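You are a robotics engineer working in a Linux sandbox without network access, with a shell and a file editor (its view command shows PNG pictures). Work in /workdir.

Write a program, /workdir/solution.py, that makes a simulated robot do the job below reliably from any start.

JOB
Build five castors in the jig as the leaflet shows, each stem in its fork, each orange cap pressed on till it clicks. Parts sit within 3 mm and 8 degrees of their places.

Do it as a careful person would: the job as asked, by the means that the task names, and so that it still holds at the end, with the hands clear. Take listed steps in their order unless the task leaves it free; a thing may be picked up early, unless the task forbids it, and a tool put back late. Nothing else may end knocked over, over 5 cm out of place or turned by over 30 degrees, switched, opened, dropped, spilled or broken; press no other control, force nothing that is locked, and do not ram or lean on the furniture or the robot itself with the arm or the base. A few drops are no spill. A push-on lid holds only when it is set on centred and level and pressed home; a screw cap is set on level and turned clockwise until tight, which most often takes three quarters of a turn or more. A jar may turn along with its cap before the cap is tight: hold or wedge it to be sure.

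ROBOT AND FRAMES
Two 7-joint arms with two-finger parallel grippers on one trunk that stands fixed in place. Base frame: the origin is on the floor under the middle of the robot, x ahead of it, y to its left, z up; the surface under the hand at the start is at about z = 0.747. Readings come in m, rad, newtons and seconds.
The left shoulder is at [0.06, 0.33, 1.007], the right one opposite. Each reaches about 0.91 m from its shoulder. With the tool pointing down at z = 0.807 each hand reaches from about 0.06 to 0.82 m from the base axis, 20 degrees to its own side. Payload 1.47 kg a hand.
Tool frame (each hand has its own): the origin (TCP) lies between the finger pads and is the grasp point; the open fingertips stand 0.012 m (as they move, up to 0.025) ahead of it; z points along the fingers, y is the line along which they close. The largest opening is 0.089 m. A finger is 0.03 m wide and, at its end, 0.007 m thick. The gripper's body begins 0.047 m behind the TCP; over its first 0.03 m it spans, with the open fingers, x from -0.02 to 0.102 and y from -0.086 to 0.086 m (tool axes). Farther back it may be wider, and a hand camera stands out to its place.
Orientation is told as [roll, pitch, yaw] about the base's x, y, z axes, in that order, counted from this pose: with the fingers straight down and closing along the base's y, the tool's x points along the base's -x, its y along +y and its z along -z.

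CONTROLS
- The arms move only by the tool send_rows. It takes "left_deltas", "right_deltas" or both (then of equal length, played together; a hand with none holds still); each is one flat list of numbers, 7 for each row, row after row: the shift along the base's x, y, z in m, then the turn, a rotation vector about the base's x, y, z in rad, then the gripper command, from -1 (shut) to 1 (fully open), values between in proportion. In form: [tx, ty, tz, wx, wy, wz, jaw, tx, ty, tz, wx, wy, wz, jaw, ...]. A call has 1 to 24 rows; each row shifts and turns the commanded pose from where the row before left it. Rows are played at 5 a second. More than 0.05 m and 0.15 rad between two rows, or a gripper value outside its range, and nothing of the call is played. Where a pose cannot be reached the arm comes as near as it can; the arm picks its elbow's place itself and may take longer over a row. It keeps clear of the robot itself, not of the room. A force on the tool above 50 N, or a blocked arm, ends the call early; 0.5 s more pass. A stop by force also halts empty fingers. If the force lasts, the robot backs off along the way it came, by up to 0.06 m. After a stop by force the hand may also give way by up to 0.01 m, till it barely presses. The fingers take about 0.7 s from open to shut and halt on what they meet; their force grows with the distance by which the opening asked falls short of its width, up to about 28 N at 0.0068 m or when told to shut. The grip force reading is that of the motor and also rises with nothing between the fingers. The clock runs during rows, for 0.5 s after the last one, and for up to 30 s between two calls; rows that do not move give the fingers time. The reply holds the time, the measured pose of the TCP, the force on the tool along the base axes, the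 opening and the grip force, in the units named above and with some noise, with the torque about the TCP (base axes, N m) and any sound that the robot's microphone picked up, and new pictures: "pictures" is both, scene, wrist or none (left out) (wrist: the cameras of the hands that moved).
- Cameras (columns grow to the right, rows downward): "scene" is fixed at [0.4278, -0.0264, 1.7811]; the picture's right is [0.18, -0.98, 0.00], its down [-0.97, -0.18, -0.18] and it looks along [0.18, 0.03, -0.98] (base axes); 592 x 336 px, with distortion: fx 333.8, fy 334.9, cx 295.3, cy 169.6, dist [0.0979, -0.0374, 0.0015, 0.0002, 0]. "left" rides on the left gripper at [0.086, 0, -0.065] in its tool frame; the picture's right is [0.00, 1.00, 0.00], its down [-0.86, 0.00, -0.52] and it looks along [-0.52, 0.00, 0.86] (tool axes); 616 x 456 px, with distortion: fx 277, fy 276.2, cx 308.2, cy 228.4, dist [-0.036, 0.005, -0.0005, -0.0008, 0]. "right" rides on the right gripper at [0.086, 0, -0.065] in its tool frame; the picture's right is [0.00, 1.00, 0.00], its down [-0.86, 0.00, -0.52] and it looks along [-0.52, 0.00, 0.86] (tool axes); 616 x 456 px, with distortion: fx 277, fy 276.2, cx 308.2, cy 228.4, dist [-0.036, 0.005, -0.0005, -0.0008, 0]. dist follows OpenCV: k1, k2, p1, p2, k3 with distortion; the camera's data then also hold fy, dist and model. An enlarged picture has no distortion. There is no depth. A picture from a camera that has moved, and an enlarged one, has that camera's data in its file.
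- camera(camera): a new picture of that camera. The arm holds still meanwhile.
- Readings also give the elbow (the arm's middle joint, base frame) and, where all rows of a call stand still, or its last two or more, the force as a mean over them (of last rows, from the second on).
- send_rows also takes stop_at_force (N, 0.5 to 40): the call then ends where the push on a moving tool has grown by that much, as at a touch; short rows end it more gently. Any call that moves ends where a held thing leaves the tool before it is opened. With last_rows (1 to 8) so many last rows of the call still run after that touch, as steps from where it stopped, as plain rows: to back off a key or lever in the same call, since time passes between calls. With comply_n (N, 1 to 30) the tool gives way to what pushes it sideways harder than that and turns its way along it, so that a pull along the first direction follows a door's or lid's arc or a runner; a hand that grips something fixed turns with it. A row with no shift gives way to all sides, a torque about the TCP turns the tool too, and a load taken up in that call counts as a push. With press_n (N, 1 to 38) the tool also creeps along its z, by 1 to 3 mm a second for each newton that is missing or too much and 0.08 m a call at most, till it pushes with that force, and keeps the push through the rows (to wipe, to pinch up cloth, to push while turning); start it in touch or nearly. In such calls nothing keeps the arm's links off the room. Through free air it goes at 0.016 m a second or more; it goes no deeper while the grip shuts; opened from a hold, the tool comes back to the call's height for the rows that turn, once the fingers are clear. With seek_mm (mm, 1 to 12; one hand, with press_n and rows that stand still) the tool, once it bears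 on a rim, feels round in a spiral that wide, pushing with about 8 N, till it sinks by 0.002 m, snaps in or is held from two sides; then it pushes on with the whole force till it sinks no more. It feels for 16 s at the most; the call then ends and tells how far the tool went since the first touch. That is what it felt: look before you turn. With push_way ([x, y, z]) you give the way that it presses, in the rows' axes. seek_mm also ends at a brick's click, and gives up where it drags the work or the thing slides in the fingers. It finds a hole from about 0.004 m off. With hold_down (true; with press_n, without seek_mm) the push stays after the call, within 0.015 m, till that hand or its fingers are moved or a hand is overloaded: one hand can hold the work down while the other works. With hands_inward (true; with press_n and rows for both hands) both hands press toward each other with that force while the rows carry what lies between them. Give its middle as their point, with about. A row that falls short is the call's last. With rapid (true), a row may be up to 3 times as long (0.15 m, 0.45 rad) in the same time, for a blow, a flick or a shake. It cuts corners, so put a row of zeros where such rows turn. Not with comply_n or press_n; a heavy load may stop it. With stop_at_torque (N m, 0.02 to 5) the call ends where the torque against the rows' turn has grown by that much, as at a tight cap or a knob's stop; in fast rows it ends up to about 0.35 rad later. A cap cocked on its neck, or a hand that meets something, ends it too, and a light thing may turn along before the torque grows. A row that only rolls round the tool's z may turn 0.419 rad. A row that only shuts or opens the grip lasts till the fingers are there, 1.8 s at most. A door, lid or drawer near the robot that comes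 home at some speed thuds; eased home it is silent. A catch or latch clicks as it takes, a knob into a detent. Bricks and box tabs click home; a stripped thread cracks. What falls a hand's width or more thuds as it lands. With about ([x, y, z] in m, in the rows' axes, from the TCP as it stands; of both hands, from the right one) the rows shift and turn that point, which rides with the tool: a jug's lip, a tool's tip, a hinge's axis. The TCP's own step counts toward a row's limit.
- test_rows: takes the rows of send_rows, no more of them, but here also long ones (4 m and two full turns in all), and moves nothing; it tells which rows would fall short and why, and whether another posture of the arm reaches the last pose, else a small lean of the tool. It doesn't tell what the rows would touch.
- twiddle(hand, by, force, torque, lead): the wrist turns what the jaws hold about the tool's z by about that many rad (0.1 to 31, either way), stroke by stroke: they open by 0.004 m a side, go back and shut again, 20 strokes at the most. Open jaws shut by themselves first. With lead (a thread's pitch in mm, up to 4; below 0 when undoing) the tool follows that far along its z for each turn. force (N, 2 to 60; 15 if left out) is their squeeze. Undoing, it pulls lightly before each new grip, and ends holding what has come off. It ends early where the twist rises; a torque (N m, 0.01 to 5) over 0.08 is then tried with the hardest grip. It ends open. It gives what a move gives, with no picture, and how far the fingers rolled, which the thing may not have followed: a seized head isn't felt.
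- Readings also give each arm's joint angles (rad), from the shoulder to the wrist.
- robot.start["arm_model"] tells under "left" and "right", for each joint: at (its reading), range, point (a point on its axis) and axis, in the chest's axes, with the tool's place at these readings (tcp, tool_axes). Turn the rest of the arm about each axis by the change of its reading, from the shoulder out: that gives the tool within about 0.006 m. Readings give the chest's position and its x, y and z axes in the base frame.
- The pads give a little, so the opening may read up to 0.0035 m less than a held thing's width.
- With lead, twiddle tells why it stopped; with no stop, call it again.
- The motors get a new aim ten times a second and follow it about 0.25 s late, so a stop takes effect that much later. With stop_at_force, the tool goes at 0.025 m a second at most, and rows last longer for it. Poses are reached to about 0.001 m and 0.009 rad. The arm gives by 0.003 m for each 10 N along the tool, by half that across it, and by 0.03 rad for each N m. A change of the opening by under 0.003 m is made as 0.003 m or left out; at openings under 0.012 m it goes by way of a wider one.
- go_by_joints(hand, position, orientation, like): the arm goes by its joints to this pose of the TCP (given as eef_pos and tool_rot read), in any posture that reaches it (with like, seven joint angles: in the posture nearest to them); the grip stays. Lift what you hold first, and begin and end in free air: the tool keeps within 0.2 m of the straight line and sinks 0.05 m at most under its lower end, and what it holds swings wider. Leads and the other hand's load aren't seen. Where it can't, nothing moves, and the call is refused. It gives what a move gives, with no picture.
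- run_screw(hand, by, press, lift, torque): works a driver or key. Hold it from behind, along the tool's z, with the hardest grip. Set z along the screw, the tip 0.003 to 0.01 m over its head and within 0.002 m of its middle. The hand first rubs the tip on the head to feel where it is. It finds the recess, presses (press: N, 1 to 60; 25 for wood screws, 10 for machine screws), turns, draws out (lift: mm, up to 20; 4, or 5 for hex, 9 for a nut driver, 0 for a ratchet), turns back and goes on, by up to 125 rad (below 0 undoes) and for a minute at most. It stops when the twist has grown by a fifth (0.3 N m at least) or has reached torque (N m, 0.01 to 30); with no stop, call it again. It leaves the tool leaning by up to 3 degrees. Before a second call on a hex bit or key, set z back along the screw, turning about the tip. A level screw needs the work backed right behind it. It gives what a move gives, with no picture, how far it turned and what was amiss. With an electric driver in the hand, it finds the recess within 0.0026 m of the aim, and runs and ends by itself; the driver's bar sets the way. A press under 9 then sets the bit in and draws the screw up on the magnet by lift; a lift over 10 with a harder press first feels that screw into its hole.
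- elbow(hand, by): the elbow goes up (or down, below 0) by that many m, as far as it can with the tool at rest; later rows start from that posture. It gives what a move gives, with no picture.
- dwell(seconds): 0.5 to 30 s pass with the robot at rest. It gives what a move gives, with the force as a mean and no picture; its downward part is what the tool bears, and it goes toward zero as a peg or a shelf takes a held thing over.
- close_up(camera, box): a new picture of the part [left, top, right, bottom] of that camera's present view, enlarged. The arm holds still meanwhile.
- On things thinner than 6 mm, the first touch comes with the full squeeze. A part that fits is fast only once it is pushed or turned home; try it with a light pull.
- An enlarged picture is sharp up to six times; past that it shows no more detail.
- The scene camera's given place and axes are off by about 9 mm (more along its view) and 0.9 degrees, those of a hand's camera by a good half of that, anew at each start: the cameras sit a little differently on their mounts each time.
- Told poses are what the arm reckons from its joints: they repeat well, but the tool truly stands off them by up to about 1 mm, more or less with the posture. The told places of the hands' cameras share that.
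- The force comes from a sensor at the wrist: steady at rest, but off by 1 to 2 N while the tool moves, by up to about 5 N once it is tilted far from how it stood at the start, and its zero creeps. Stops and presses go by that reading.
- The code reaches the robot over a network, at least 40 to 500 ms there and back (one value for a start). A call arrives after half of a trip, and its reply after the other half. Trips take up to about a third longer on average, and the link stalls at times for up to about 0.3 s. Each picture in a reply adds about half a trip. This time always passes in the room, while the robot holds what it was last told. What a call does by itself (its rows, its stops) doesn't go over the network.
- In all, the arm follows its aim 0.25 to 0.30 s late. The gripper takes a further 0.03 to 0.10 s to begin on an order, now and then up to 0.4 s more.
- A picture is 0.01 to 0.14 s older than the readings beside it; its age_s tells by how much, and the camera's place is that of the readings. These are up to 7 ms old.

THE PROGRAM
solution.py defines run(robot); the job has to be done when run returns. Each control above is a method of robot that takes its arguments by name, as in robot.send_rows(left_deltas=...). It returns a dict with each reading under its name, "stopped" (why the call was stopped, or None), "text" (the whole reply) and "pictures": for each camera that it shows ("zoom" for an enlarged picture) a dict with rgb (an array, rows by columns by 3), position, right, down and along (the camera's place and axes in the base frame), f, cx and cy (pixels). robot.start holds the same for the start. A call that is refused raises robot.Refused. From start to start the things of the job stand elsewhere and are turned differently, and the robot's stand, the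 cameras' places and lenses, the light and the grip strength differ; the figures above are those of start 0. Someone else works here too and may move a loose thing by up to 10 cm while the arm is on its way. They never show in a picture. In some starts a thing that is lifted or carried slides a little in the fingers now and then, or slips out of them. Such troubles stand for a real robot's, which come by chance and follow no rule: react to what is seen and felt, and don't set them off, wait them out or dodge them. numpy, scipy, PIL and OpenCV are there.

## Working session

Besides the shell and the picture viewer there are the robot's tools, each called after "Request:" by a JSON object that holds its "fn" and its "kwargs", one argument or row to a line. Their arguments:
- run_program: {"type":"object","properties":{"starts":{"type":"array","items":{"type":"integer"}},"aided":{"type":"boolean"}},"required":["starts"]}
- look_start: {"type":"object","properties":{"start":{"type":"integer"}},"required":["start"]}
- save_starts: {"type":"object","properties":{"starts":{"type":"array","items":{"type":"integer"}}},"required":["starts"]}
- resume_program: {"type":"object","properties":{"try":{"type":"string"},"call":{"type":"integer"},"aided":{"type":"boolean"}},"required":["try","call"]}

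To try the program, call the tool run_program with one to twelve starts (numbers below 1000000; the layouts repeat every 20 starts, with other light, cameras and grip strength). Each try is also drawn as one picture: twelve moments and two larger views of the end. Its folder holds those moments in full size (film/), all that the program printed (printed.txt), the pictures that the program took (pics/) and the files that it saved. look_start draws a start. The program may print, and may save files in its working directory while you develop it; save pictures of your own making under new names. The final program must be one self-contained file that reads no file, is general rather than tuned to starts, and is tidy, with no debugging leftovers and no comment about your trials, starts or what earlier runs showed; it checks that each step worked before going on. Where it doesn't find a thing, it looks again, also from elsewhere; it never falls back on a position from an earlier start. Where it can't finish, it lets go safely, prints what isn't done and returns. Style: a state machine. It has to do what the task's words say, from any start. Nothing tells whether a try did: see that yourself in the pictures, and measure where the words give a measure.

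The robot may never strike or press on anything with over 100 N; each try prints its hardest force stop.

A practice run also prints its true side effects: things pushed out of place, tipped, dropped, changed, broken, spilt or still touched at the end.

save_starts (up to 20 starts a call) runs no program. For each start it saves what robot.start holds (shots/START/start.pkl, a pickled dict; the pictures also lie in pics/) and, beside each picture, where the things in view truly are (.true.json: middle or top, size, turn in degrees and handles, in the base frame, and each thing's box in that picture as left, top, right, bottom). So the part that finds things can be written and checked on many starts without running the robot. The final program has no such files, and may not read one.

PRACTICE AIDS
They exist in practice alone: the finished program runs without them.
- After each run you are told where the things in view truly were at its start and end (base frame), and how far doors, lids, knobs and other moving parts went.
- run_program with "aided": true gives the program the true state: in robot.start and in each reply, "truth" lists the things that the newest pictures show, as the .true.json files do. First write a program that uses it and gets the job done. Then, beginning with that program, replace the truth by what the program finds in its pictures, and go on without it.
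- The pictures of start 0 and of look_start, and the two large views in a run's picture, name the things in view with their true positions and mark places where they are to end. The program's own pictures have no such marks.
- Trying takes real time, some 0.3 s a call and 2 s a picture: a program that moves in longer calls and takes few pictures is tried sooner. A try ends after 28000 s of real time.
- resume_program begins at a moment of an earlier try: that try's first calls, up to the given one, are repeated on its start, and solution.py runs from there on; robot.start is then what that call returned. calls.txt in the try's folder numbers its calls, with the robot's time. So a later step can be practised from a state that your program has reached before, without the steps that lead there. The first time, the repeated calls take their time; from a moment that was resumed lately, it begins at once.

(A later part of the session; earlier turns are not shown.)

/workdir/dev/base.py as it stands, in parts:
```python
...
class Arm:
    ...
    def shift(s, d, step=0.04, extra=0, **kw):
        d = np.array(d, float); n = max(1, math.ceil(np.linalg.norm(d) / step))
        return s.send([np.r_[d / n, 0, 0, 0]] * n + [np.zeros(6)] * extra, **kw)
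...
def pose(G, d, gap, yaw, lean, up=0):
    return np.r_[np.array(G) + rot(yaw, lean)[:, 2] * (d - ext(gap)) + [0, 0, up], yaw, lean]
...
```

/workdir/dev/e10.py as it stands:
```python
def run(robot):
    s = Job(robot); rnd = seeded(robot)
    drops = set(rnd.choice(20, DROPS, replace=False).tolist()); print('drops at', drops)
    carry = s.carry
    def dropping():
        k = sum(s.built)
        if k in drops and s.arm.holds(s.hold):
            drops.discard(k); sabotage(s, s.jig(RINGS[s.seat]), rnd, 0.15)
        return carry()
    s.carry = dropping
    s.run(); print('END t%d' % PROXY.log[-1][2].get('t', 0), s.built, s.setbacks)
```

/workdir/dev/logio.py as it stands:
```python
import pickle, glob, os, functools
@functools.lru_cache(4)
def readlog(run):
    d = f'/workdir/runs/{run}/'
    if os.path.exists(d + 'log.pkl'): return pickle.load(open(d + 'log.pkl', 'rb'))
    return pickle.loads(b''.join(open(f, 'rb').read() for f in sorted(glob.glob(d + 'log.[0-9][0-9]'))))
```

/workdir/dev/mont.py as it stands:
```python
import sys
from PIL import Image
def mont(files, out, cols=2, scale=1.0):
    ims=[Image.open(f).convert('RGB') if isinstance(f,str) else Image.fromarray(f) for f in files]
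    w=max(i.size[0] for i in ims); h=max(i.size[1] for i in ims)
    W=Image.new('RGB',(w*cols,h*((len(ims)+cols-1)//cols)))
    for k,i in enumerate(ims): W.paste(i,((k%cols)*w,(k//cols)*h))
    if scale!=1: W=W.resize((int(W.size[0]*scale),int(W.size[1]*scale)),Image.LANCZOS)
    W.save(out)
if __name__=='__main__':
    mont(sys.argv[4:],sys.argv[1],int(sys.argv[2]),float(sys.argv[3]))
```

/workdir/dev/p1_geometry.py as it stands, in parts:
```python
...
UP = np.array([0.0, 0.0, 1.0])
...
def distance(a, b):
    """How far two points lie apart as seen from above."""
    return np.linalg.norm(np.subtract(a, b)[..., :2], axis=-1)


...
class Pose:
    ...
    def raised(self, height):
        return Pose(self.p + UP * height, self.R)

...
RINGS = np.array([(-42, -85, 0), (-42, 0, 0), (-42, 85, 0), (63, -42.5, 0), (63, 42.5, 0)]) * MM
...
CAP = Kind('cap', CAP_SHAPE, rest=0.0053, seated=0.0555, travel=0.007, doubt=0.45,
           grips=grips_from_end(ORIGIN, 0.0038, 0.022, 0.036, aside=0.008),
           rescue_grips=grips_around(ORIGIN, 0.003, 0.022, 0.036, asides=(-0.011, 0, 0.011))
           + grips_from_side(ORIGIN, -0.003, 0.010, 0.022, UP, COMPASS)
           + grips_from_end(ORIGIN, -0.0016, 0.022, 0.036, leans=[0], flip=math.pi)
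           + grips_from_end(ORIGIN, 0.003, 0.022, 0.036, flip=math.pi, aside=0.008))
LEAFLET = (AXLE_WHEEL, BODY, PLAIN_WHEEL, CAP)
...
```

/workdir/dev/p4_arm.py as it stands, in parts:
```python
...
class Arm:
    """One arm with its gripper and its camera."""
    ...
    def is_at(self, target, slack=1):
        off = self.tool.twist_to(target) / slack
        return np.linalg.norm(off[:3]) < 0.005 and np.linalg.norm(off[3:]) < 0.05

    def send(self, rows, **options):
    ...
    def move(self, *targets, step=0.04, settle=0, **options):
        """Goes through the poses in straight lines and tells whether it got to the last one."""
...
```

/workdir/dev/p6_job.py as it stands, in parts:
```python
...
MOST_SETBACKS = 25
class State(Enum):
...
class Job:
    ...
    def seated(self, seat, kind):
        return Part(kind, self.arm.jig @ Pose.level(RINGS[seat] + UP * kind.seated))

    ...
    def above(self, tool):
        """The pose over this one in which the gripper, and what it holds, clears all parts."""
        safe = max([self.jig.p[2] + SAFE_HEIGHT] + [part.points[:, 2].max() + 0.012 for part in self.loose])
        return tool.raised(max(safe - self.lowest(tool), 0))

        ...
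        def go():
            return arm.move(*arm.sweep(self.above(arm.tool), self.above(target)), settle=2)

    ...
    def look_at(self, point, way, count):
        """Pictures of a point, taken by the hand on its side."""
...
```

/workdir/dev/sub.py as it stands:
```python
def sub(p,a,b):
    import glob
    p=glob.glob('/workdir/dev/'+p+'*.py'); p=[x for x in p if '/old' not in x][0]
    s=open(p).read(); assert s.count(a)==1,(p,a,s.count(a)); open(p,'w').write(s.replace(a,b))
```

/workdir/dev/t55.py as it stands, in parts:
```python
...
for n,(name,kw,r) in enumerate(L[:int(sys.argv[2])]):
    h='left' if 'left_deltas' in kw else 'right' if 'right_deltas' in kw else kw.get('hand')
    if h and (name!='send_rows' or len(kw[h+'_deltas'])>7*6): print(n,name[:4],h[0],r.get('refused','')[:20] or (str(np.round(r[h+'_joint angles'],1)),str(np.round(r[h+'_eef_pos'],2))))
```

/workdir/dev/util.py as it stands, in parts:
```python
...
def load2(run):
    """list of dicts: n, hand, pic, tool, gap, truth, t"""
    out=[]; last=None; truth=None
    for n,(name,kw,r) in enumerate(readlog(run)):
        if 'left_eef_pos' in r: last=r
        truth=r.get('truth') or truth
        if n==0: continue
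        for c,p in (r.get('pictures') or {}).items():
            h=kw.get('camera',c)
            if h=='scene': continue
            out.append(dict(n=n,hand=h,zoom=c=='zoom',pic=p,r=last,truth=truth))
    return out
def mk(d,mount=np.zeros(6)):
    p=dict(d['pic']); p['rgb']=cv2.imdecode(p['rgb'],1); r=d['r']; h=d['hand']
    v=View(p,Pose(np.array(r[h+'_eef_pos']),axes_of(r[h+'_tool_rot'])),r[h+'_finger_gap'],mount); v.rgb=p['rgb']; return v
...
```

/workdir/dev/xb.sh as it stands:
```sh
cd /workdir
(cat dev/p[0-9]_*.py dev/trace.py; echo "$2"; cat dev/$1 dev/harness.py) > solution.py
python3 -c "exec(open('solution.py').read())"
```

Request:
{"fn": "run_program", "kwargs": {
  "starts": [86,87,88,89,90,91],
  "aided": true
}}

```text
start 86: the program ran to its end; ended at 1987 s after 785 calls; force stops 0; side effects: none; picture: runs/032_start86/film.png
truly, at the start (base frame, m): axle wheel middle [0.503, 0.153, 0.777], turned -91.0 degrees; castor body middle [0.496, -0.218, 0.767], turned -180.0 degrees; plain wheel middle [0.5, 0.239, 0.756], turned -92.0 degrees; axle wheel middle [0.573, 0.153, 0.777], turned -89.0 degrees; castor body middle [0.576, -0.218, 0.767], turned -180.0 degrees; plain wheel middle [0.57, 0.242, 0.756], turned -99.0 degrees; axle wheel middle [0.67, 0.162, 0.777], turned -90.0 degrees; castor body middle [0.656, -0.218, 0.767], turned -180.0 degrees; plain wheel middle [0.66, 0.238, 0.756], turned -94.0 degrees; axle wheel middle [0.747, 0.16, 0.777], turned -85.0 degrees; castor body middle [0.736, -0.218, 0.767], turned -180.0 degrees; plain wheel middle [0.734, 0.24, 0.756], turned -72.0 degrees; axle wheel middle [0.815, 0.163, 0.777], turned -90.0 degrees; castor body middle [0.816, -0.218, 0.767],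 turned -180.0 degrees; plain wheel middle [0.816, 0.252, 0.756], turned -84.0 degrees; axle cap middle [0.543, -0.291, 0.753], turned -102.0 degrees
truly, at the end (base frame, m): axle wheel middle [0.505, -0.105, 0.781], turned -113.0 degrees; castor body middle [0.526, -0.103, 0.777], turned -89.0 degrees; plain wheel middle [0.505, -0.105, 0.794], turned -103.0 degrees; axle wheel middle [0.61, -0.062, 0.781], turned -103.0 degrees; castor body middle [0.525, 0.067, 0.777], turned -90.0 degrees; plain wheel middle [0.61, -0.062, 0.794], turned -64.0 degrees; axle wheel middle [0.505, -0.019, 0.781], turned -113.0 degrees; castor body middle [0.627, 0.006, 0.79], turned -54.0 degrees; plain wheel middle [0.505, -0.019, 0.794], turned -88.0 degrees; axle wheel middle [0.609, -0.003, 0.787], turned -128.0 degrees; castor body middle [0.526, -0.018, 0.777], turned -90.0 degrees; plain wheel middle [0.611, -0.014, 0.793], turned -28.0 degrees; axle wheel middle [0.505, 0.065, 0.781], turned -96.0 degrees; castor body middle [0.631, -0.061, 0.777], turned -91.0 degrees; plain wheel middle [0.505, 0.065, 0.794], turned -122.0 degrees; axle cap middle [0.505, 0.065, 0.808], turned -65.0 degrees

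start 87: the program ran to its end; ended at 1715 s after 668 calls; force stops 0; side effects: none; picture: runs/032_start87/film.png
truly, at the start (base frame, m): axle wheel middle [0.496, 0.168, 0.777], turned -89.0 degrees; castor body middle [0.496, -0.218, 0.767], turned -180.0 degrees; plain wheel middle [0.484, 0.239, 0.756], turned -88.0 degrees; axle wheel middle [0.566, 0.169, 0.777], turned -102.0 degrees; castor body middle [0.576, -0.218, 0.767], turned -180.0 degrees; plain wheel middle [0.584, 0.244, 0.756], turned -92.0 degrees; axle wheel middle [0.645, 0.166, 0.777], turned -91.0 degrees; castor body middle [0.656, -0.218, 0.767], turned -180.0 degrees; plain wheel middle [0.655, 0.243, 0.756], turned -88.0 degrees; axle wheel middle [0.741, 0.164, 0.777], turned -108.0 degrees; castor body middle [0.736, -0.218, 0.767], turned -180.0 degrees; plain wheel middle [0.745, 0.246, 0.756], turned -92.0 degrees; axle wheel middle [0.815, 0.163, 0.777], turned -90.0 degrees; castor body middle [0.816, -0.218, 0.767], turned -180.0 degrees; plain wheel middle [0.815, 0.243, 0.756], turned -90.0 degrees; axle cap middle [0.506, -0.288, 0.753], turned -93.0 degrees
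truly, at the end (base frame, m): axle wheel middle [0.505, -0.105, 0.781], turned -112.0 degrees; castor body middle [0.525, 0.067, 0.777], turned -89.0 degrees; plain wheel middle [0.505, -0.105, 0.794], turned -81.0 degrees; axle wheel middle [0.61, -0.062, 0.781], turned 16.0 degrees; castor body middle [0.63, 0.024, 0.777], turned -91.0 degrees; plain wheel middle [0.611, -0.062, 0.794], turned -92.0 degrees; axle wheel middle [0.505, 0.066, 0.781], turned 141.0 degrees; castor body middle [0.525, -0.018, 0.777], turned -90.0 degrees; plain wheel middle [0.505, -0.02, 0.794], turned -88.0 degrees; axle wheel middle [0.61, 0.023, 0.781], turned -158.0 degrees; castor body middle [0.631, -0.061, 0.777], turned -90.0 degrees; plain wheel middle [0.61, 0.023, 0.794], turned -92.0 degrees; axle wheel middle [0.505, -0.02, 0.781], turned -104.0 degrees; castor body middle [0.526, -0.104, 0.777], turned -90.0 degrees; plain wheel middle [0.505, 0.066, 0.794], turned -82.0 degrees; axle cap middle [0.505, 0.066, 0.808], turned -54.0 degrees

start 88: the program ran to its end; ended at 1451 s after 590 calls; force stops 0; side effects: none; picture: runs/032_start88/film.png
truly, at the start (base frame, m): axle wheel middle [0.492, 0.171, 0.777], turned -87.0 degrees; castor body middle [0.496, -0.218, 0.767], turned -180.0 degrees; plain wheel middle [0.497, 0.247, 0.756], turned -90.0 degrees; axle wheel middle [0.561, 0.175, 0.777], turned -87.0 degrees; castor body middle [0.576, -0.218, 0.767], turned -180.0 degrees; plain wheel middle [0.575, 0.243, 0.756], turned -90.0 degrees; axle wheel middle [0.634, 0.175, 0.777], turned -95.0 degrees; castor body middle [0.656, -0.218, 0.767], turned -180.0 degrees; plain wheel middle [0.641, 0.251, 0.756], turned -93.0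 degrees; axle wheel middle [0.72, 0.176, 0.777], turned -90.0 degrees; castor body middle [0.736, -0.218, 0.767], turned -180.0 degrees; plain wheel middle [0.735, 0.243, 0.756], turned -90.0 degrees; axle wheel middle [0.794, 0.151, 0.777], turned -90.0 degrees; castor body middle [0.816, -0.218, 0.767], turned -180.0 degrees; plain wheel middle [0.811, 0.244, 0.756], turned -74.0 degrees; axle cap middle [0.527, -0.305, 0.753], turned -91.0 degrees
truly, at the end (base frame, m): axle wheel middle [0.505, -0.105, 0.781], turned -108.0 degrees; castor body middle [0.525, 0.066, 0.777], turned -90.0 degrees; plain wheel middle [0.506, -0.105, 0.794], turned -82.0 degrees; axle wheel middle [0.61, -0.062, 0.781], turned -116.0 degrees; castor body middle [0.526, -0.103, 0.777], turned -89.0 degrees; plain wheel middle [0.61, -0.062, 0.794], turned -90.0 degrees; axle wheel middle [0.505, -0.02, 0.781], turned -110.0 degrees; castor body middle [0.631, 0.024, 0.777], turned -90.0 degrees; plain wheel middle [0.505, -0.019, 0.794], turned -96.0 degrees; axle wheel middle [0.611, 0.023, 0.781], turned -121.0 degrees; castor body middle [0.526, -0.018, 0.777], turned -91.0 degrees; plain wheel middle [0.611, 0.023, 0.794], turned -90.0 degrees; axle wheel middle [0.504, 0.065, 0.781], turned -104.0 degrees; castor body middle [0.631, -0.06, 0.777], turned -91.0 degrees; plain wheel middle [0.504, 0.065, 0.794], turned 55.0 degrees; axle cap middle [0.504, 0.065, 0.808], turned -54.0 degrees

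start 89: the program ran to its end; ended at 1373 s after 632 calls; force stops 0; side effects: none; picture: runs/032_start89/film.png
truly, at the start (base frame, m): axle wheel middle [0.496, 0.172, 0.777], turned -87.0 degrees; castor body middle [0.496, -0.218, 0.767], turned -180.0 degrees; plain wheel middle [0.504, 0.25, 0.756], turned -88.0 degrees; axle wheel middle [0.572, 0.164, 0.777], turned -84.0 degrees; castor body middle [0.576, -0.218, 0.767], turned -180.0 degrees; plain wheel middle [0.589, 0.248, 0.756], turned -88.0 degrees; axle wheel middle [0.645, 0.153, 0.777], turned -92.0 degrees; castor body middle [0.656, -0.218, 0.767], turned -180.0 degrees; plain wheel middle [0.656, 0.245, 0.756], turned -89.0 degrees; axle wheel middle [0.73, 0.163, 0.777], turned -80.0 degrees; castor body middle [0.736, -0.218, 0.767], turned -180.0 degrees; plain wheel middle [0.726, 0.241, 0.756], turned -97.0 degrees; axle wheel middle [0.815, 0.163, 0.777], turned -90.0 degrees; castor body middle [0.816, -0.218, 0.767], turned -180.0 degrees; plain wheel middle [0.815, 0.243, 0.756], turned -90.0 degrees; axle cap middle [0.502, -0.299, 0.753], turned -81.0 degrees
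truly, at the end (base frame, m): axle wheel middle [0.505, -0.105, 0.781], turned -102.0 degrees; castor body middle [0.526, 0.067, 0.777], turned -90.0 degrees; plain wheel middle [0.505, -0.105, 0.794], turned -81.0 degrees; axle wheel middle [0.61, -0.062, 0.781], turned -97.0 degrees; castor body middle [0.631, 0.024, 0.777], turned -90.0 degrees; plain wheel middle [0.505, 0.066, 0.794], turned -79.0 degrees; axle wheel middle [0.505, 0.066, 0.781], turned -52.0 degrees; castor body middle [0.526, -0.018, 0.777], turned -90.0 degrees; plain wheel middle [0.61, -0.062, 0.794], turned -89.0 degrees; axle wheel middle [0.505, -0.019, 0.781], turned -103.0 degrees; castor body middle [0.631, -0.061, 0.777], turned -90.0 degrees; plain wheel middle [0.505, -0.02, 0.794], turned -99.0 degrees; axle wheel middle [0.61, 0.023, 0.781], turned -95.0 degrees; castor body middle [0.525, -0.103, 0.777], turned -90.0 degrees; plain wheel middle [0.611, 0.023, 0.794], turned -84.0 degrees; axle cap middle [0.505, 0.066, 0.808], turned -44.0 degrees

start 90: the program ran to its end; ended at 1271 s after 596 calls; force stops 0; side effects: none; picture: runs/032_start90/film.png
truly, at the start (base frame, m): axle wheel middle [0.494, 0.168, 0.777], turned -87.0 degrees; castor body middle [0.496, -0.218, 0.767], turned -180.0 degrees; plain wheel middle [0.49, 0.237, 0.756], turned -85.0 degrees; axle wheel middle [0.582, 0.166, 0.777], turned -96.0 degrees; castor body middle [0.576, -0.218, 0.767], turned -180.0 degrees; plain wheel middle [0.565, 0.245, 0.756], turned -89.0 degrees; axle wheel middle [0.657, 0.171, 0.777], turned -96.0 degrees; castor body middle [0.656, -0.218, 0.767], turned -180.0 degrees; plain wheel middle [0.646, 0.244, 0.756], turned -96.0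 degrees; axle wheel middle [0.741, 0.169, 0.777], turned -90.0 degrees; castor body middle [0.736, -0.218, 0.767], turned -180.0 degrees; plain wheel middle [0.724, 0.242, 0.756], turned -90.0 degrees; axle wheel middle [0.815, 0.163, 0.777], turned -90.0 degrees; castor body middle [0.816, -0.218, 0.767], turned -180.0 degrees; plain wheel middle [0.815, 0.237, 0.756], turned -91.0 degrees; axle cap middle [0.497, -0.296, 0.753], turned -84.0 degrees
truly, at the end (base frame, m): axle wheel middle [0.505, 0.066, 0.781], turned -80.0 degrees; castor body middle [0.525, 0.067, 0.777], turned -90.0 degrees; plain wheel middle [0.505, -0.104, 0.794], turned -79.0 degrees; axle wheel middle [0.505, -0.104, 0.781], turned -111.0 degrees; castor body middle [0.63, 0.024, 0.777], turned -90.0 degrees; plain wheel middle [0.505, 0.066, 0.794], turned 55.0 degrees; axle wheel middle [0.61, -0.062, 0.781], turned -4.0 degrees; castor body middle [0.526, -0.018, 0.777], turned -90.0 degrees; plain wheel middle [0.61, -0.062, 0.794], turned -97.0 degrees; axle wheel middle [0.505, -0.019, 0.781], turned -113.0 degrees; castor body middle [0.63, -0.06, 0.777], turned -90.0 degrees; plain wheel middle [0.505, -0.019, 0.794], turned -90.0 degrees; axle wheel middle [0.61, 0.023, 0.781], turned -98.0 degrees; castor body middle [0.525, -0.103, 0.777], turned -91.0 degrees; plain wheel middle [0.61, 0.023, 0.794], turned -84.0 degrees; axle cap middle [0.505, 0.066, 0.808], turned -46.0 degrees

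start 91: the program ran to its end; ended at 1217 s after 611 calls; force stops 0; side effects: none; picture: runs/032_start91/film.png
truly, at the start (base frame, m): axle wheel middle [0.507, 0.167, 0.777], turned -93.0 degrees; castor body middle [0.496, -0.218, 0.767], turned -180.0 degrees; plain wheel middle [0.502, 0.248, 0.756], turned -92.0 degrees; axle wheel middle [0.587, 0.165, 0.777], turned -87.0 degrees; castor body middle [0.576, -0.218, 0.767], turned -180.0 degrees; plain wheel middle [0.579, 0.254, 0.756], turned -89.0 degrees; axle wheel middle [0.657, 0.166, 0.777], turned -83.0 degrees; castor body middle [0.656, -0.218, 0.767], turned -180.0 degrees; plain wheel middle [0.654, 0.243, 0.756], turned -97.0 degrees; axle wheel middle [0.748, 0.171, 0.777], turned -85.0 degrees; castor body middle [0.736, -0.218, 0.767], turned -180.0 degrees; plain wheel middle [0.748, 0.25, 0.756], turned -89.0 degrees; axle wheel middle [0.815, 0.163, 0.777], turned -90.0 degrees; castor body middle [0.816, -0.218, 0.767], turned -180.0 degrees; plain wheel middle [0.824, 0.237, 0.756], turned -92.0 degrees; axle cap middle [0.535, -0.304, 0.753], turned -96.0 degrees
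truly, at the end (base frame, m): axle wheel middle [0.505, -0.104, 0.781], turned -111.0 degrees; castor body middle [0.526, 0.067, 0.777], turned -89.0 degrees; plain wheel middle [0.505, -0.105, 0.794], turned -85.0 degrees; axle wheel middle [0.61, -0.062, 0.781], turned -110.0 degrees; castor body middle [0.63, 0.024, 0.777], turned -90.0 degrees; plain wheel middle [0.611, -0.062, 0.794], turned -131.0 degrees; axle wheel middle [0.505, -0.019, 0.781], turned -112.0 degrees; castor body middle [0.526, -0.018, 0.777], turned -90.0 degrees; plain wheel middle [0.505, -0.019, 0.794], turned -98.0 degrees; axle wheel middle [0.609, 0.023, 0.781], turned -100.0 degrees; castor body middle [0.631, -0.061, 0.777], turned -90.0 degrees; plain wheel middle [0.609, 0.023, 0.794], turned -89.0 degrees; axle wheel middle [0.506, 0.065, 0.781], turned -95.0 degrees; castor body middle [0.526, -0.103, 0.777], turned -89.0 degrees; plain wheel middle [0.506, 0.065, 0.794], turned -93.0 degrees; axle cap middle [0.506, 0.065, 0.808], turned -164.0 degrees
```

```bash
cd /workdir; for d in runs/032_start*; do echo "== $d clicks $(grep -c 'click$\| True$' $d/out.txt)"; grep -E "^DROP|^END|Not done|^(cap|body|axle wheel|plain wheel):|Trace|Error" $d/out.txt | grep -v "slipped out" | cut -c1-70 | tr '\n' ';'; echo; done
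```

```text
== runs/032_start86 clicks 5
DROP body #287 [504  57 858];plain wheel: it is not between the fingers;DROP plain wheel #479 [589  87 850];DROP plain wheel #561 [537  84 853];plain wheel: laid down, to be taken anew;END t1987 [4, 4, 4, 4, 4] 5;
== runs/032_start87 clicks 5
DROP axle wheel #75 [605 -43 879];DROP axle wheel #105 [568  64 881];axle wheel: laid down, to be taken anew;DROP axle wheel #249 [558  21 880];END t1714 [4, 4, 4, 4, 4] 4;
== runs/032_start88 clicks 5
DROP axle wheel #119 [650  81 880];DROP body #213 [602 -17 859];body: laid down, to be taken anew;DROP plain wheel #428 [488  57 854];END t1451 [4, 4, 4, 4, 4] 4;
== runs/032_start89 clicks 5
DROP axle wheel #98 [537  20 879];DROP axle wheel #174 [689  78 883];DROP plain wheel #356 [597 137 854];plain wheel: laid down, to be taken anew;END t1372 [4, 4, 4, 4, 4] 4;
== runs/032_start90 clicks 5
DROP axle wheel #53 [ 504 -120  877];DROP axle wheel #129 [641  96 878];DROP plain wheel #333 [592  60 850];plain wheel: laid down, to be taken anew;END t1271 [4, 4, 4, 4, 4] 5;
== runs/032_start91 clicks 5
DROP axle wheel #97 [574  65 880];DROP plain wheel #338 [599  50 851];DROP cap #450 [ 519 -116  854];END t1216 [4, 4, 4, 4, 4] 4;
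```

```bash
cd /workdir; grep -v "went since" runs/032_start86/out.txt | cut -c1-140 | head -60; cd dev; cat > t64.py <<'E'
from util import *
prev=None
for n,(a,kw,r) in enumerate(readlog(sys.argv[1])):
    T=[t for t in r.get('truth') or [] if t['name']=='axle wheel' and distance(t['centre'],[float(sys.argv[2]),float(sys.argv[3]),0])<0.04]
    if T:
        c=np.r_[np.array(T[0]['centre'])*1e3,T[0]['tilt']]
        if prev is None or np.abs(c-prev).max()>1.5: print(n,a,c); prev=c
E
python3 t64.py 032_start86 0.61 0.022
```

```text
drops at {11, 5, 14}
jig ('r', [547.0, -19.9, 752.6]) ('l', [546.3, -19.9, 752.2]) 4555
  search #38 4555 [504 -20]
  inspect #47 [504 -20] a[504 -20 760] t0 s0.27 |  
  search #50 4555
  search #52 4555 [456 -16]
  inspect #61 [456 -16] a[511 -31 787] t133 s0.37 |  
  search #63 4555 [ 594 -178]
  inspect #73 [ 594 -178] a[ 598 -202  796] t100 s0.35 |  
  search #77 4555 [528 242]
  inspect #86 [528 242] a[538 241 789] t109 s0.33 |  
  search #90 4555 [ 488 -232] [ 568 -232]
  inspect #99 [ 488 -232] a[ 496 -218  786] t84 s0.30 |  
  inspect #109 [ 568 -232] a[ 576 -203  779] t14 s0.31 |  
  search #112 4555
  search #115 4555
  search #118 4555 [ 650 -232] [ 790 -366] [ 728 -232] [ 808 -234]
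  inspect #127 [ 650 -232] a[ 699 -221  792] t65 s0.32 |  
  inspect #137 [ 790 -366] - |  
  inspect #147 [ 728 -232] a[ 738 -244  846] t98 s0.32 |  
  inspect #157 [ 808 -234] a[ 797 -230  798] t88 s0.35 |  
  search #161 5555
#165 La0 s0.86 sh-0.3 v0.79
#187 La3 s0.85 sh0.1 v0.71
#209 La1 s0.82 sh0.2 v0.81
#231 La4 l0.08 s0.81 sh0.2 v0.63
#253 La2 l0.28 s0.73 sh0.5 v0.72
DROP body #287 [504  57 858]
body: it slipped out of the fingers
  search #290 0455 [430  65] [504  65]
  inspect #299 [430  65] b[423  69 751] t164 s0.85 | castor [424  50 756] t165 
   REFUSED go_by_joints it found no way there; nothing moved
   #305 Lb0 l2.86 w11 s0.78 t165 z-17.4 hand over #334 CARRY
#305 Lb0 l2.86 w11 s0.78 t165 z-17.4 sl0.82 [ -1  -1   0  -6 -16  -7] sh-0.8 v0.72
#346 Rb2 s0.86 sh0.0 v0.71
#367 Rb4 s0.89 sh0.0 v0.71
#387 Rb1 s0.88 sh-0.3 v0.68
#407 Rb3 l0.28 s0.75 sh0.2 v0.56
plain wheel: it is not between the fingers
   #428 Lp0 s0.90 grip failed #434
  inspect #443 [500 239] p[505 170 756] t0 s0.76 |  
#448 Lp0 s0.86 sl0.99 [0 1 0 0 2 0] sh21.1>12.6>3.0 v0.86
DROP plain wheel #479 [589  87 850]
plain wheel: it slipped out of the fingers
  search #482 0045 [537  59] [537 -23] [605 121]
#486 Lp3 s0.90 sh20.4>15.1>6.2>-1.2 v0.83
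#511 Lp1 s0.87 sh0.1 v0.84
#530 Lp4 s0.84 sh21.6>12.1>3.1 v0.90
DROP plain wheel #561 [537  84 853]
plain wheel: it slipped out of the fingers
  search #564 0005 [537 -30] [504  65]
  inspect #573 [537 -30] p[542  18 798] t44 s0.29 | plain w[621  92 777] t90 
  inspect #583 [504  65] p[537  52 808] t41 s0.30 | plain w[621  92 777] t90 
  search #586 0005 [ 536 -114] [620  86] [534  40]
  inspect #595 [ 536 -114] p[ 505 -105  793] t0 s0.86 | plain w[621  92 777] t90 
  inspect #605 [620  86] p[620  91 777] t89 s0.85 | plain w[621  92 777] t90 
   #609 Lp2 l1.07 w50 s0.95 t89 z20.8 hand over #616 PUT_DOWN
plain wheel: laid down, to be taken anew
  inspect #630 [376 -60] p[374 -59 748] t0 s0.77 | plain w[375 -60 748] t180 
#636 Rp2 s0.85 t0 z-8.0 sh0.0 v0.83
242 send_rows [610.  23. 854.   0.]
245 send_rows [610.  22. 791.   0.]
246 send_rows [610.  23. 781.   0.]
703 send_rows [609.  -3. 787.  60.]
```

```bash
cd /workdir; ls runs/032_start86/film | tail -1; python3 -c "
import cv2,glob
im=cv2.imread(sorted(glob.glob('runs/032_start86/film/*.png'))[-1]); cv2.imwrite('/tmp/a.png',cv2.resize(im[120:310,230:440],None,fx=3,fy=3,interpolation=cv2.INTER_CUBIC))"
```

```text
11_1987s.png
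```

View /tmp/a.png

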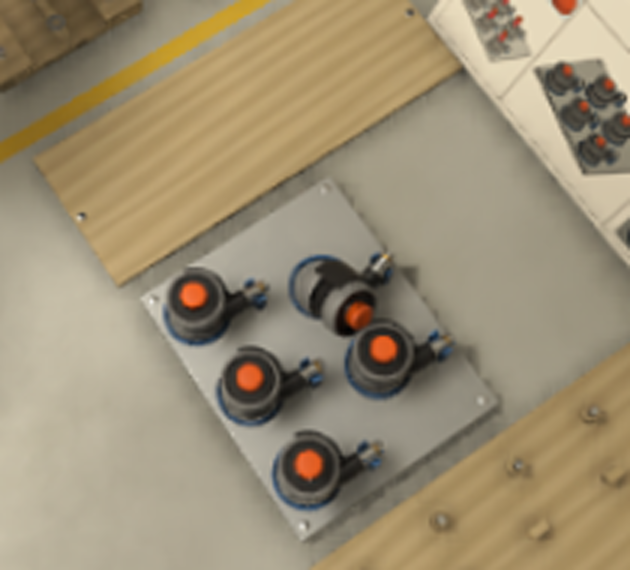

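```bash
cd /workdir; grep -v "went since" runs/032_start86/out.txt | cut -c1-140 | tail -8; cd dev; cat > t65.py <<'E'
from util import *
L=readlog(sys.argv[1]); h=sys.argv[4]
for n in range(int(sys.argv[2]),int(sys.argv[3])):
    a,kw,r=L[n]
    if a!='send_rows': print(n,a); continue
    d=np.array(kw[h+'_deltas']).reshape(-1,7) if h+'_deltas' in kw else np.zeros((0,7))
    T=[(np.round(np.array(t['centre'])*1e3).astype(int).tolist(),t['tilt']) for t in r.get('truth') or [] if t['name']=='axle wheel' and distance(t['centre'],r[h+'_eef_pos'])<0.04]
    print(n,len(d),{k:v for k,v in kw.items() if 'deltas' not in k and k not in('pictures','push_way')},np.array(r[h+'_eef_pos'])*1e3,r[h+'_tool_rot'],'F',r[h+'_force'],'gap',r[h+'_finger_gap'],r.get('heard'),(r['stopped'] or '')[:18],T)
E
python3 t65.py 032_start86 688 706 right; python3 - <<'E'
from util import *
D=[d for d in load2('032_start86') if 686<=d['n']<=703]
ims=[]
for d in D:
    v=mk(d); ims.append(cv2.resize(v.rgb if d['zoom'] else v.rgb[170:350,188:428],(400,300),interpolation=cv2.INTER_CUBIC)); print(d['n'])
mont(ims,'/tmp/a.png',4)
E
```

```text
  inspect #630 [376 -60] p[374 -59 748] t0 s0.77 | plain w[375 -60 748] t180 
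#636 Rp2 s0.85 t0 z-8.0 sh0.0 v0.83
#656 Rc2 s0.74 sh1.7 v1.00 F30 True
#681 Rc4 s0.74 sh1.5 v1.00 F30 True
#709 Rc1 s0.85 sh1.5 v1.00 F20 True
#733 Rc3 s0.96 sh5.3>1.6 v1.00 F30 True
#762 Rc0 l0.22 s0.76 sh5.3>5.5>1.6 v1.00 F20 True
END t1987 [4, 4, 4, 4, 4] 5
688 close_up
689 3 {} [ 625.1 -297.8  795.8] [-0.004, -0.002, 0.529] F [-1.1, -0.6, 0.1] gap 0.0221 None  []
690 13 {} [609.1  21.4 850.8] [0.002, -0.004, 1.047] F [-0.7, -0.5, 0.3] gap 0.0221 None  [([610, 23, 781], 0)]
691 close_up
692 camera
693 5 {'stop_at_force': 5} [610.   22.9 839.8] [-0.007, -0.002, 1.047] F [-1.1, -0.9, 0.5] gap 0.0221 None  [([610, 23, 781], 0)]
694 8 {'stop_at_force': 5} [609.3  22.1 830.6] [0.002, -0.002, 1.047] F [-0.8, -0.5, 0.7] gap 0.0221 None stopped in row 8 ( [([610, 23, 781], 0)]
695 1 {} [609.2  22.1 830.5] [0.002, -0.002, 1.047] F [-0.8, -0.6, -0.1] gap 0.0358 None  [([610, 23, 781], 0)]
696 4 {} [609.4  22.1 849.7] [0.002, -0.002, 1.047] F [-1.0, -0.6, 0.3] gap 0.0358 None  [([610, 23, 781], 0)]
697 camera
698 4 {} [610.1  22.4 850.4] [0.002, 0.007, 1.047] F [-0.8, -0.7, 0.4] gap 0.0358 None  [([610, 23, 781], 0)]
699 1 {} [610.2  22.4 850.4] [0.002, 0.005, 1.047] F [-0.7, -0.6, 0.1] gap 0.0 None  [([610, 23, 781], 0)]
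700 2 {'stop_at_force': 5} [610.3  22.5 842.7] [0.002, -0.003, 1.047] F [-1.0, -0.8, 0.4] gap 0.0 None  [([610, 23, 781], 0)]
701 19 {'stop_at_force': 20} [611.5  23.3 838.2] [-0.005, -0.005, 1.047] F [-0.3, -0.8, 1.9] gap 0.0 None stopped in row 16  [([610, 23, 781], 0)]
702 16 {'stop_at_force': 30} [611.8  23.4 836.6] [-0.011, -0.005, 1.049] F [-7.7, -5.0, 27.8] gap 0.0 snap  [([611, 23, 780], 1)]
703 10 {} [ 649.4 -253.9  828.9] [0.011, 0.009, 0.525] F [-0.7, -0.6, 0.3] gap 0.0358 None  []
704 3 {} [ 650.3 -253.6  920.8] [0.009, 0.007, 0.525] F [-0.8, -0.6, 0.0] gap 0.0358 None  []
705 go_by_joints
688
691
692
697
```

View /tmp/a.png

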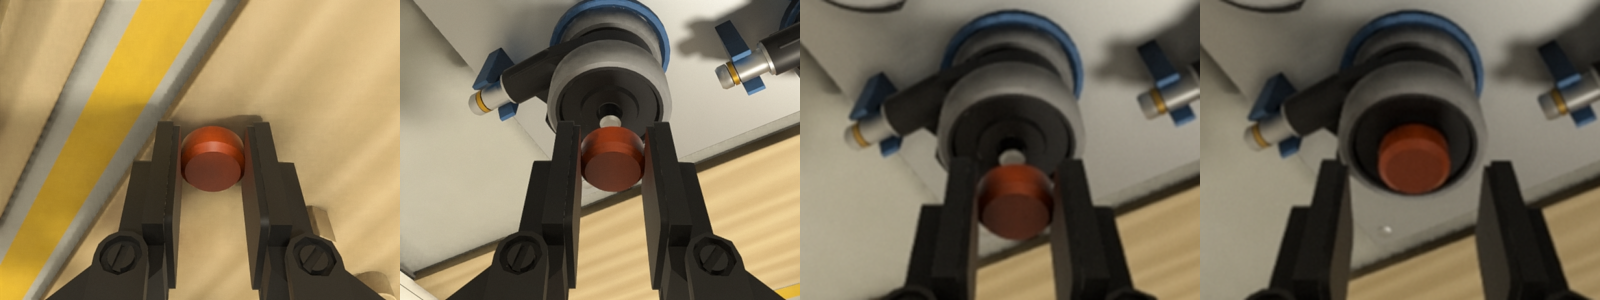

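```bash
cd /workdir/dev; python3 - <<'E'
from util import *
L=readlog('032_start86'); print(L[702][2]['text'][:260].replace('\n',' | ')); print(np.array(L[702][1]['right_deltas']).reshape(-1,7).sum(0), np.array(L[703][1]['right_deltas']).reshape(-1,7).sum(0))
import collections
C=collections.Counter()
for run in sorted(glob.glob('/workdir/runs/02[67]_*')+glob.glob('/workdir/runs/03[012]_*')):
    run=run.split('/')[-1]; last=None; prev={}
    for n,(a,kw,r) in enumerate(readlog(run)):
        for h in ('left','right'):
            if a=='send_rows' and h+'_deltas' in kw and h+'_eef_pos' in r:
                d=np.array(kw[h+'_deltas']).reshape(-1,7).sum(0)[:3]
                e=(np.array(r[h+'_eef_pos'])-last[h+'_eef_pos']-d)*1e3
                if not r['stopped'] and 'press_n' not in kw and np.abs(e).max()>3.5: print(run,n,e.round(1),kw.get('stop_at_force'),'prev',prev.get(h))
                prev[h]=({k:v for k,v in kw.items() if k in('press_n','stop_at_force','seek_mm')},bool(r['stopped'])); C[0]+=1
        if 'left_eef_pos' in r: last=r
print(C)
E
```

```text
t: 1805.5 | left_eef_pos: [0.5095, 0.4949, 0.9776] | left_tool_rot: [0.0, -0.007, 0.946] | left_force: [0.9, -0.8, -0.3] | left_torque: [0.1, 0.13, 0.0] | left_finger_gap: 0.0883 | left_finger_force: 0.0 | left_joint angles: [-0.07, 0.024, -0.283, 1.986, 0.003, 1.127, -2.54
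[ -0.0014  -0.0009  -0.0228  -0.0018   0.0068  -0.0002 -16.    ] [ 0.0415 -0.2746  0.0136  0.0043  0.0114 -0.5254 -1.8919]
026_start60 278 [-0.1  3.1 -5.4] None prev ({}, False)
026_start60 362 [-2.1  5.6 -6. ] None prev ({}, False)
026_start60 440 [-0.6 -1.7 -4.7] None prev ({}, False)
026_start60 490 [-0.7  0.  -3.7] None prev ({}, False)
026_start61 146 [-0.2 -0.2 -4.8] None prev ({}, False)
026_start61 310 [-0.6  7.  -6.8] None prev ({}, False)
026_start61 483 [-2.3 -0.4 -4.5] None prev ({}, False)
026_start62 353 [-1.5  3.4 -4.9] None prev ({}, False)
026_start62 479 [-0.1 -0.1 -4.8] None prev ({}, False)
026_start63 334 [-3.2  5.  -7.5] None prev ({}, False)
026_start63 359 [-2.   0.2 -3.6] None prev ({}, False)
026_start63 479 [-0.7 -0.2 -5.3] None prev ({}, False)
026_start64 310 [-1.8  1.4 -3.7] None prev ({}, False)
026_start64 332 [ 0.5  5.  -5.9] None prev ({}, False)
026_start64 357 [ 0.9  0.3 -3.9] None prev ({}, False)
026_start64 379 [-2.6  0.8 -4.7] None prev ({}, False)
026_start65 176 [ 0.   0.4 -5.3] None prev ({}, False)
026_start65 396 [-1.6  2.7 -4.6] None prev ({}, False)
026_start66 136 [-0.7  0.8 -4.8] None prev ({}, False)
026_start66 283 [ 1.2  4.5 -5.3] None prev ({}, False)
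026_start66 329 [ 0.1  6.1 -6.3] None prev ({}, False)
026_start66 354 [ 1.3  4.7 -6.1] None prev ({}, False)
026_start66 400 [-0.6 -0.2 -5.4] None prev ({}, False)
026_start66 480 [-0.2 -0.5 -5.2] None prev ({}, False)
026_start67 351 [-1.7  5.2 -6.2] None prev ({}, False)
026_start68 496 [-0.9 -0.5 -4.8] None prev ({}, False)
026_start69 290 [-2.4  0.9 -4.8] None prev ({}, False)
026_start69 315 [-0.5 -1.8 -3.9] None prev ({}, False)
026_start69 358 [-1.1  5.5 -5.6] None prev ({}, False)
026_start69 384 [-0.6 -0.6 -4. ] None prev ({}, False)
027_start70 380 [ 0.5 -0.4 -4.4] None prev ({}, False)
027_start70 510 [-0.2 -0.3 -5.2] None prev ({}, False)
027_start71 134 [-59.7 279.7   9.8] None prev ({}, False)
027_start71 135 [-12.7  56.2   1.8] None prev ({}, False)
027_start71 410 [ 2.1  7.1 -6. ] None prev ({}, False)
027_start71 435 [-0.6  2.6 -7.2] None prev ({}, False)
027_start71 498 [ 0.3  1.3 -4.1] None prev ({}, False)
027_start71 546 [-2.6  1.8 -5.2] None prev ({}, False)
027_start71 680 [-0.5  0.5 -3.6] None prev ({}, False)
027_start72 487 [-0.6 -0.6 -4.6] None prev ({}, False)
027_start72 514 [ 0.5 -1.  -4.1] None prev ({}, False)
027_start73 609 [ 7.2 -6.3  2.5] None prev ({}, False)
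027_start73 610 [-5.6  1.9  0.3] None prev ({}, False)
027_start73 611 [ -1.    0.9 -58.9] None prev ({}, False)
027_start73 941 [ -0.3   1.  -15.7] None prev ({}, False)
027_start73 1019 [-1.1  0.5 -4.2] None prev ({}, False)
027_start73 1355 [-30.1  24.9   1. ] None prev ({}, False)
027_start73 1356 [ -0.7   0.2 -44.7] None prev ({}, False)
027_start73 1358 [-18.   39.3   8.3] None prev ({}, False)
027_start73 1498 [-11.6   8.8  -0.1] None prev ({}, False)
027_start73 1602 [-15.7  10.3   0.7] None prev ({}, False)
027_start73 1604 [  0.    0.  -70.1] None prev ({}, False)
027_start74 515 [-2.2 -0.6 -3.9] None prev ({}, False)
027_start75 417 [-2.1  0.5 -4.4] None prev ({}, False)
027_start75 482 [-0.4 -0.4 -5.1] None prev ({}, False)
030_start61 52 [-0.1 -0.3 -4.7] None prev ({}, False)
031_start61 326 [-1.7  0.  -3.8] None prev ({'press_n': 4, 'stop_at_force': 10}, False)
031_start61 414 [-0.3  0.7 -4. ] None prev ({}, False)
031_start61 578 [-0.5 -0.2 -6.3] None prev ({}, False)
032_start86 503 [-1.9  3.4 -6. ] None prev ({}, False)
032_start86 702 [ 1.7  1.  21.2] 30 prev ({'stop_at_force': 20}, True)
032_start86 703 [ -3.9  -2.7 -21.3] None prev ({'stop_at_force': 30}, False)
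032_start86 749 [-0.9  0.  -5. ] None prev ({}, False)
032_start87 515 [-1.8  2.8 -6.1] None prev ({}, False)
032_start87 540 [ 0.6  2.  -4.5] None prev ({}, False)
032_start88 533 [-1.5 -0.9 -4.5] None prev ({}, False)
032_start89 292 [-2.5 -0.2 -5.3] None prev ({}, False)
032_start89 338 [-3.3 -0.2 -4.5] None prev ({}, False)
032_start89 504 [-1.9  0.9 -4.4] None prev ({}, False)
032_start90 587 [-2.1  0.  -4.9] None prev ({}, False)
032_start91 323 [ 0.7 -0.5 -4.8] None prev ({}, False)
032_start91 504 [-0.3  0.9 -4.2] None prev ({}, False)
032_start91 552 [-0.6 -0.1 -3.7] None prev ({}, False)
Counter({0: 10490})
```

```bash
cd /workdir/dev; python3 t65.py 032_start87 508 518 left | cut -c1-200; python3 t65.py 026_start61 477 490 right | cut -c1-170;  python3 - <<'E'
from util import *
L=readlog('032_start87')
for n in (513,514,515): print(np.array(L[n][1]['left_deltas']).reshape(-1,7).sum(0), L[n][2]['t'], [l[:230] for l in L[n][2]['text'].split('\n') if not l.startswith(('left_','right_','chest','t:'))][:2])
E
```

```text
508 camera
509 5 {'stop_at_force': 5} [609.8  23.1 837.9] [0.002, -0.002, 0.403] F [0.2, -0.7, -0.1] gap 0.0502 None  [([610, 23, 781], 0)]
510 15 {'stop_at_force': 5} [610.5  22.4 833.5] [0.002, -0.002, 0.403] F [0.3, -0.5, 0.3] gap 0.0502 None stopped in row 6 ( [([611, 23, 781], 0)]
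511 3 {'press_n': 7, 'comply_n': 1} [609.6  22.6 824.1] [0.002, -0.002, 0.403] F [0.6, -0.2, 0.1] gap 0.0502 None  [([610, 23, 781], 0)]
512 3 {'press_n': 7, 'comply_n': 1} [610.   22.4 815. ] [0.002, -0.002, 0.403] F [0.1, -0.6, 0.4] gap 0.0502 None  [([611, 23, 781], 0)]
513 3 {'press_n': 7, 'seek_mm': 2} [608.9  24.  810.7] [-0.007, -0.003, 0.381] F [0.1, -2.1, 7.4] gap 0.0502 None  [([610, 23, 781], 0)]
514 1 {} [608.8  24.1 810.7] [-0.009, -0.002, 0.382] F [0.1, -0.1, 0.4] gap 0.0619 None  [([610, 23, 781], 0)]
515 5 {} [607.   26.9 844.9] [0.0, 0.0, 0.398] F [0.9, -0.3, -0.1] gap 0.0619 None  [([610, 23, 781], 0)]
516 2 {} [606.5  26.7 920.7] [0.0, 0.0, 0.398] F [0.1, -0.7, 0.0] gap 0.0619 None  [([610, 23, 781], 0)]
517 go_by_joints
477 5 {'stop_at_force': 5} [ 507.1 -102.8  842.3] [0.002, -0.277, 0.787] F [1.6, -1.1, -0.3] gap 0.0221 None  []
478 8 {'stop_at_force': 5} [ 508.  -102.6  837.6] [0.002, -0.279, 0.787] F [1.4, -1.4, 0.3] gap 0.0221 None stopped in row 6 ( []
479 3 {'press_n': 7, 'comply_n': 1} [ 508.  -102.5  837.5] [0.0, -0.281, 0.787] F [-0.8, -2.1, 7.4] gap 0.0221 None  []
480 3 {'press_n': 7, 'comply_n': 1} [ 507.8 -102.7  837.5] [-0.002, -0.288, 0.789] F [0.1, -1.5, 7.6] gap 0.0221 None  []
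481 3 {'press_n': 7, 'seek_mm': 2} [ 506.5 -103.4  833.4] [-0.007, -0.298, 0.808] F [3.0, -0.1, 6.1] gap 0.0221 None  []
482 1 {} [ 506.4 -103.5  833.4] [-0.007, -0.298, 0.808] F [1.5, -1.0, -0.5] gap 0.0364 None  []
483 4 {} [ 504.1 -103.9  848.9] [-0.004, -0.291, 0.789] F [1.7, -0.9, -0.4] gap 0.0364 None  []
484 2 {} [ 503.8 -104.3  924. ] [-0.004, -0.291, 0.789] F [1.5, -0.6, -0.1] gap 0.0364 None  []
485 go_by_joints
486 14 {} [ 506.3 -105.9  854.8] [-0.007, -0.297, 0.812] F [1.4, -0.8, -0.2] gap 0.0364 None  []
487 camera
488 6 {} [ 505.3 -103.8  849. ] [0.001, 0.004, 0.811] F [1.3, -1.1, -0.4] gap 0.0364 None  []
489 1 {} [ 505.2 -103.9  849. ] [0.001, 0.004, 0.811] F [1.4, -1.1, -0.5] gap 0.0 None  []
[ 0.  0.  0.  0.  0.  0. -3.] 1344.4 ["left joints allow a turn about the tool's z of: [1.222, -5.76]", 'the left tool went since the first touch: [-0.0011, 0.0017, -0.0007]']
[0.     0.     0.     0.     0.     0.     0.3964] 1346.0 ["left joints allow a turn about the tool's z of: [1.222, -5.76]"]
[0.     0.     0.0403 0.     0.     0.     1.982 ] 1347.7 ["left joints allow a turn about the tool's z of: [0.698, -5.76]"]
```

```bash
cd /workdir/dev; cat ../runs/0[23]*/out.txt | grep -o "F[0-9]* \(True\|False\)" | sort | uniq -c; PYTHONPATH=. python3 - <<'E'
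from sub import sub
sub('p6_', '''        for force in (20, 30, 40):
            arm.move(top.raised(-0.022), step=0.0015, stop_at_force=force)
''', '''        for force, step in ((20, 0.0015), (30, 0.0015), (40, 0.002)):
            arm.send([shift(-UP, step)] * MOST_ROWS, stop_at_force=force)
''')
sub('p4_', '''STILL = np.zeros(6)
''', '''STILL = np.zeros(6)
MOST_ROWS = 24
''')
sub('p4_', '''        for first in range(0, len(rows), 24):
            deltas = [float(value) for row in rows[first:first + 24] for value in (*row, jaw)]
''', '''        for first in range(0, len(rows), MOST_ROWS):
            deltas = [float(value) for row in rows[first:first + MOST_ROWS] for value in (*row, jaw)]
''')
sub('p6_', '''    def travel(self, target):
''', '''    def rise(self):
        """Lifts the tool clear. That may take several moves, as after a push the arm aims deeper than it stands."""
        for _ in range(8):
            if not self.arm.is_at(self.above(self.arm.tool)):
                self.arm.move(self.above(self.arm.tool))

    def travel(self, target):
''')
sub('p6_', '''        if not arm.wrist_flipped:
            arrived = go()
''', '''        self.rise()
        if not arm.wrist_flipped:
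            arrived = go()
''')
sub('p6_', '''    FINISH = auto()
''', '''    REVIEW = auto()
    FINISH = auto()
''')
sub('p6_', '''        if min(self.built) == len(LEAFLET) or self.setbacks > MOST_SETBACKS:
            return State.FINISH
''', '''        if min(self.built) == len(LEAFLET):
            return State.REVIEW
        if self.setbacks > MOST_SETBACKS:
            return State.FINISH
''')
sub('p6_', '''    def finish(self):
''', '''    def review(self):
        """Looks whether all the castors still stand upright in their rings."""
        views = self.look_at(self.jig.p, 0.28, 2)
        for seat in range(len(RINGS)):
            goal = self.seated(seat, CAP).pose
            seen = refit(views, CAP, goal, 0.003)
            if not seen.likely or distance(seen.pose.p, goal.p) > 0.004:
                print(f'Not done: castor {seat + 1} does not stand right in the jig')
        return State.FINISH

    def finish(self):
''')
sub('trace', '''    if name == 'press':''', '''    if name == 'review': print('review', *_R[-5:])
    if name == 'press':''')
sub('trace', '''_send = Arm.send
''', '''_R = []; _refit = refit
def refit(views, kind, pose, *a):
    p = _refit(views, kind, pose, *a); _R.append('%.2f/%.1f' % (p.support, 1e3 * distance(p.pose.p, pose.p))); return p
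_send = Arm.send
''')
E
grep -c "_refit" trace.py; awk 'length>120' p[0-9]_*.py; sh xb.sh e10.py 'DROPS = 3'
```

```text
     71 F20 True
     95 F30 True
      1 F40 True
2
```

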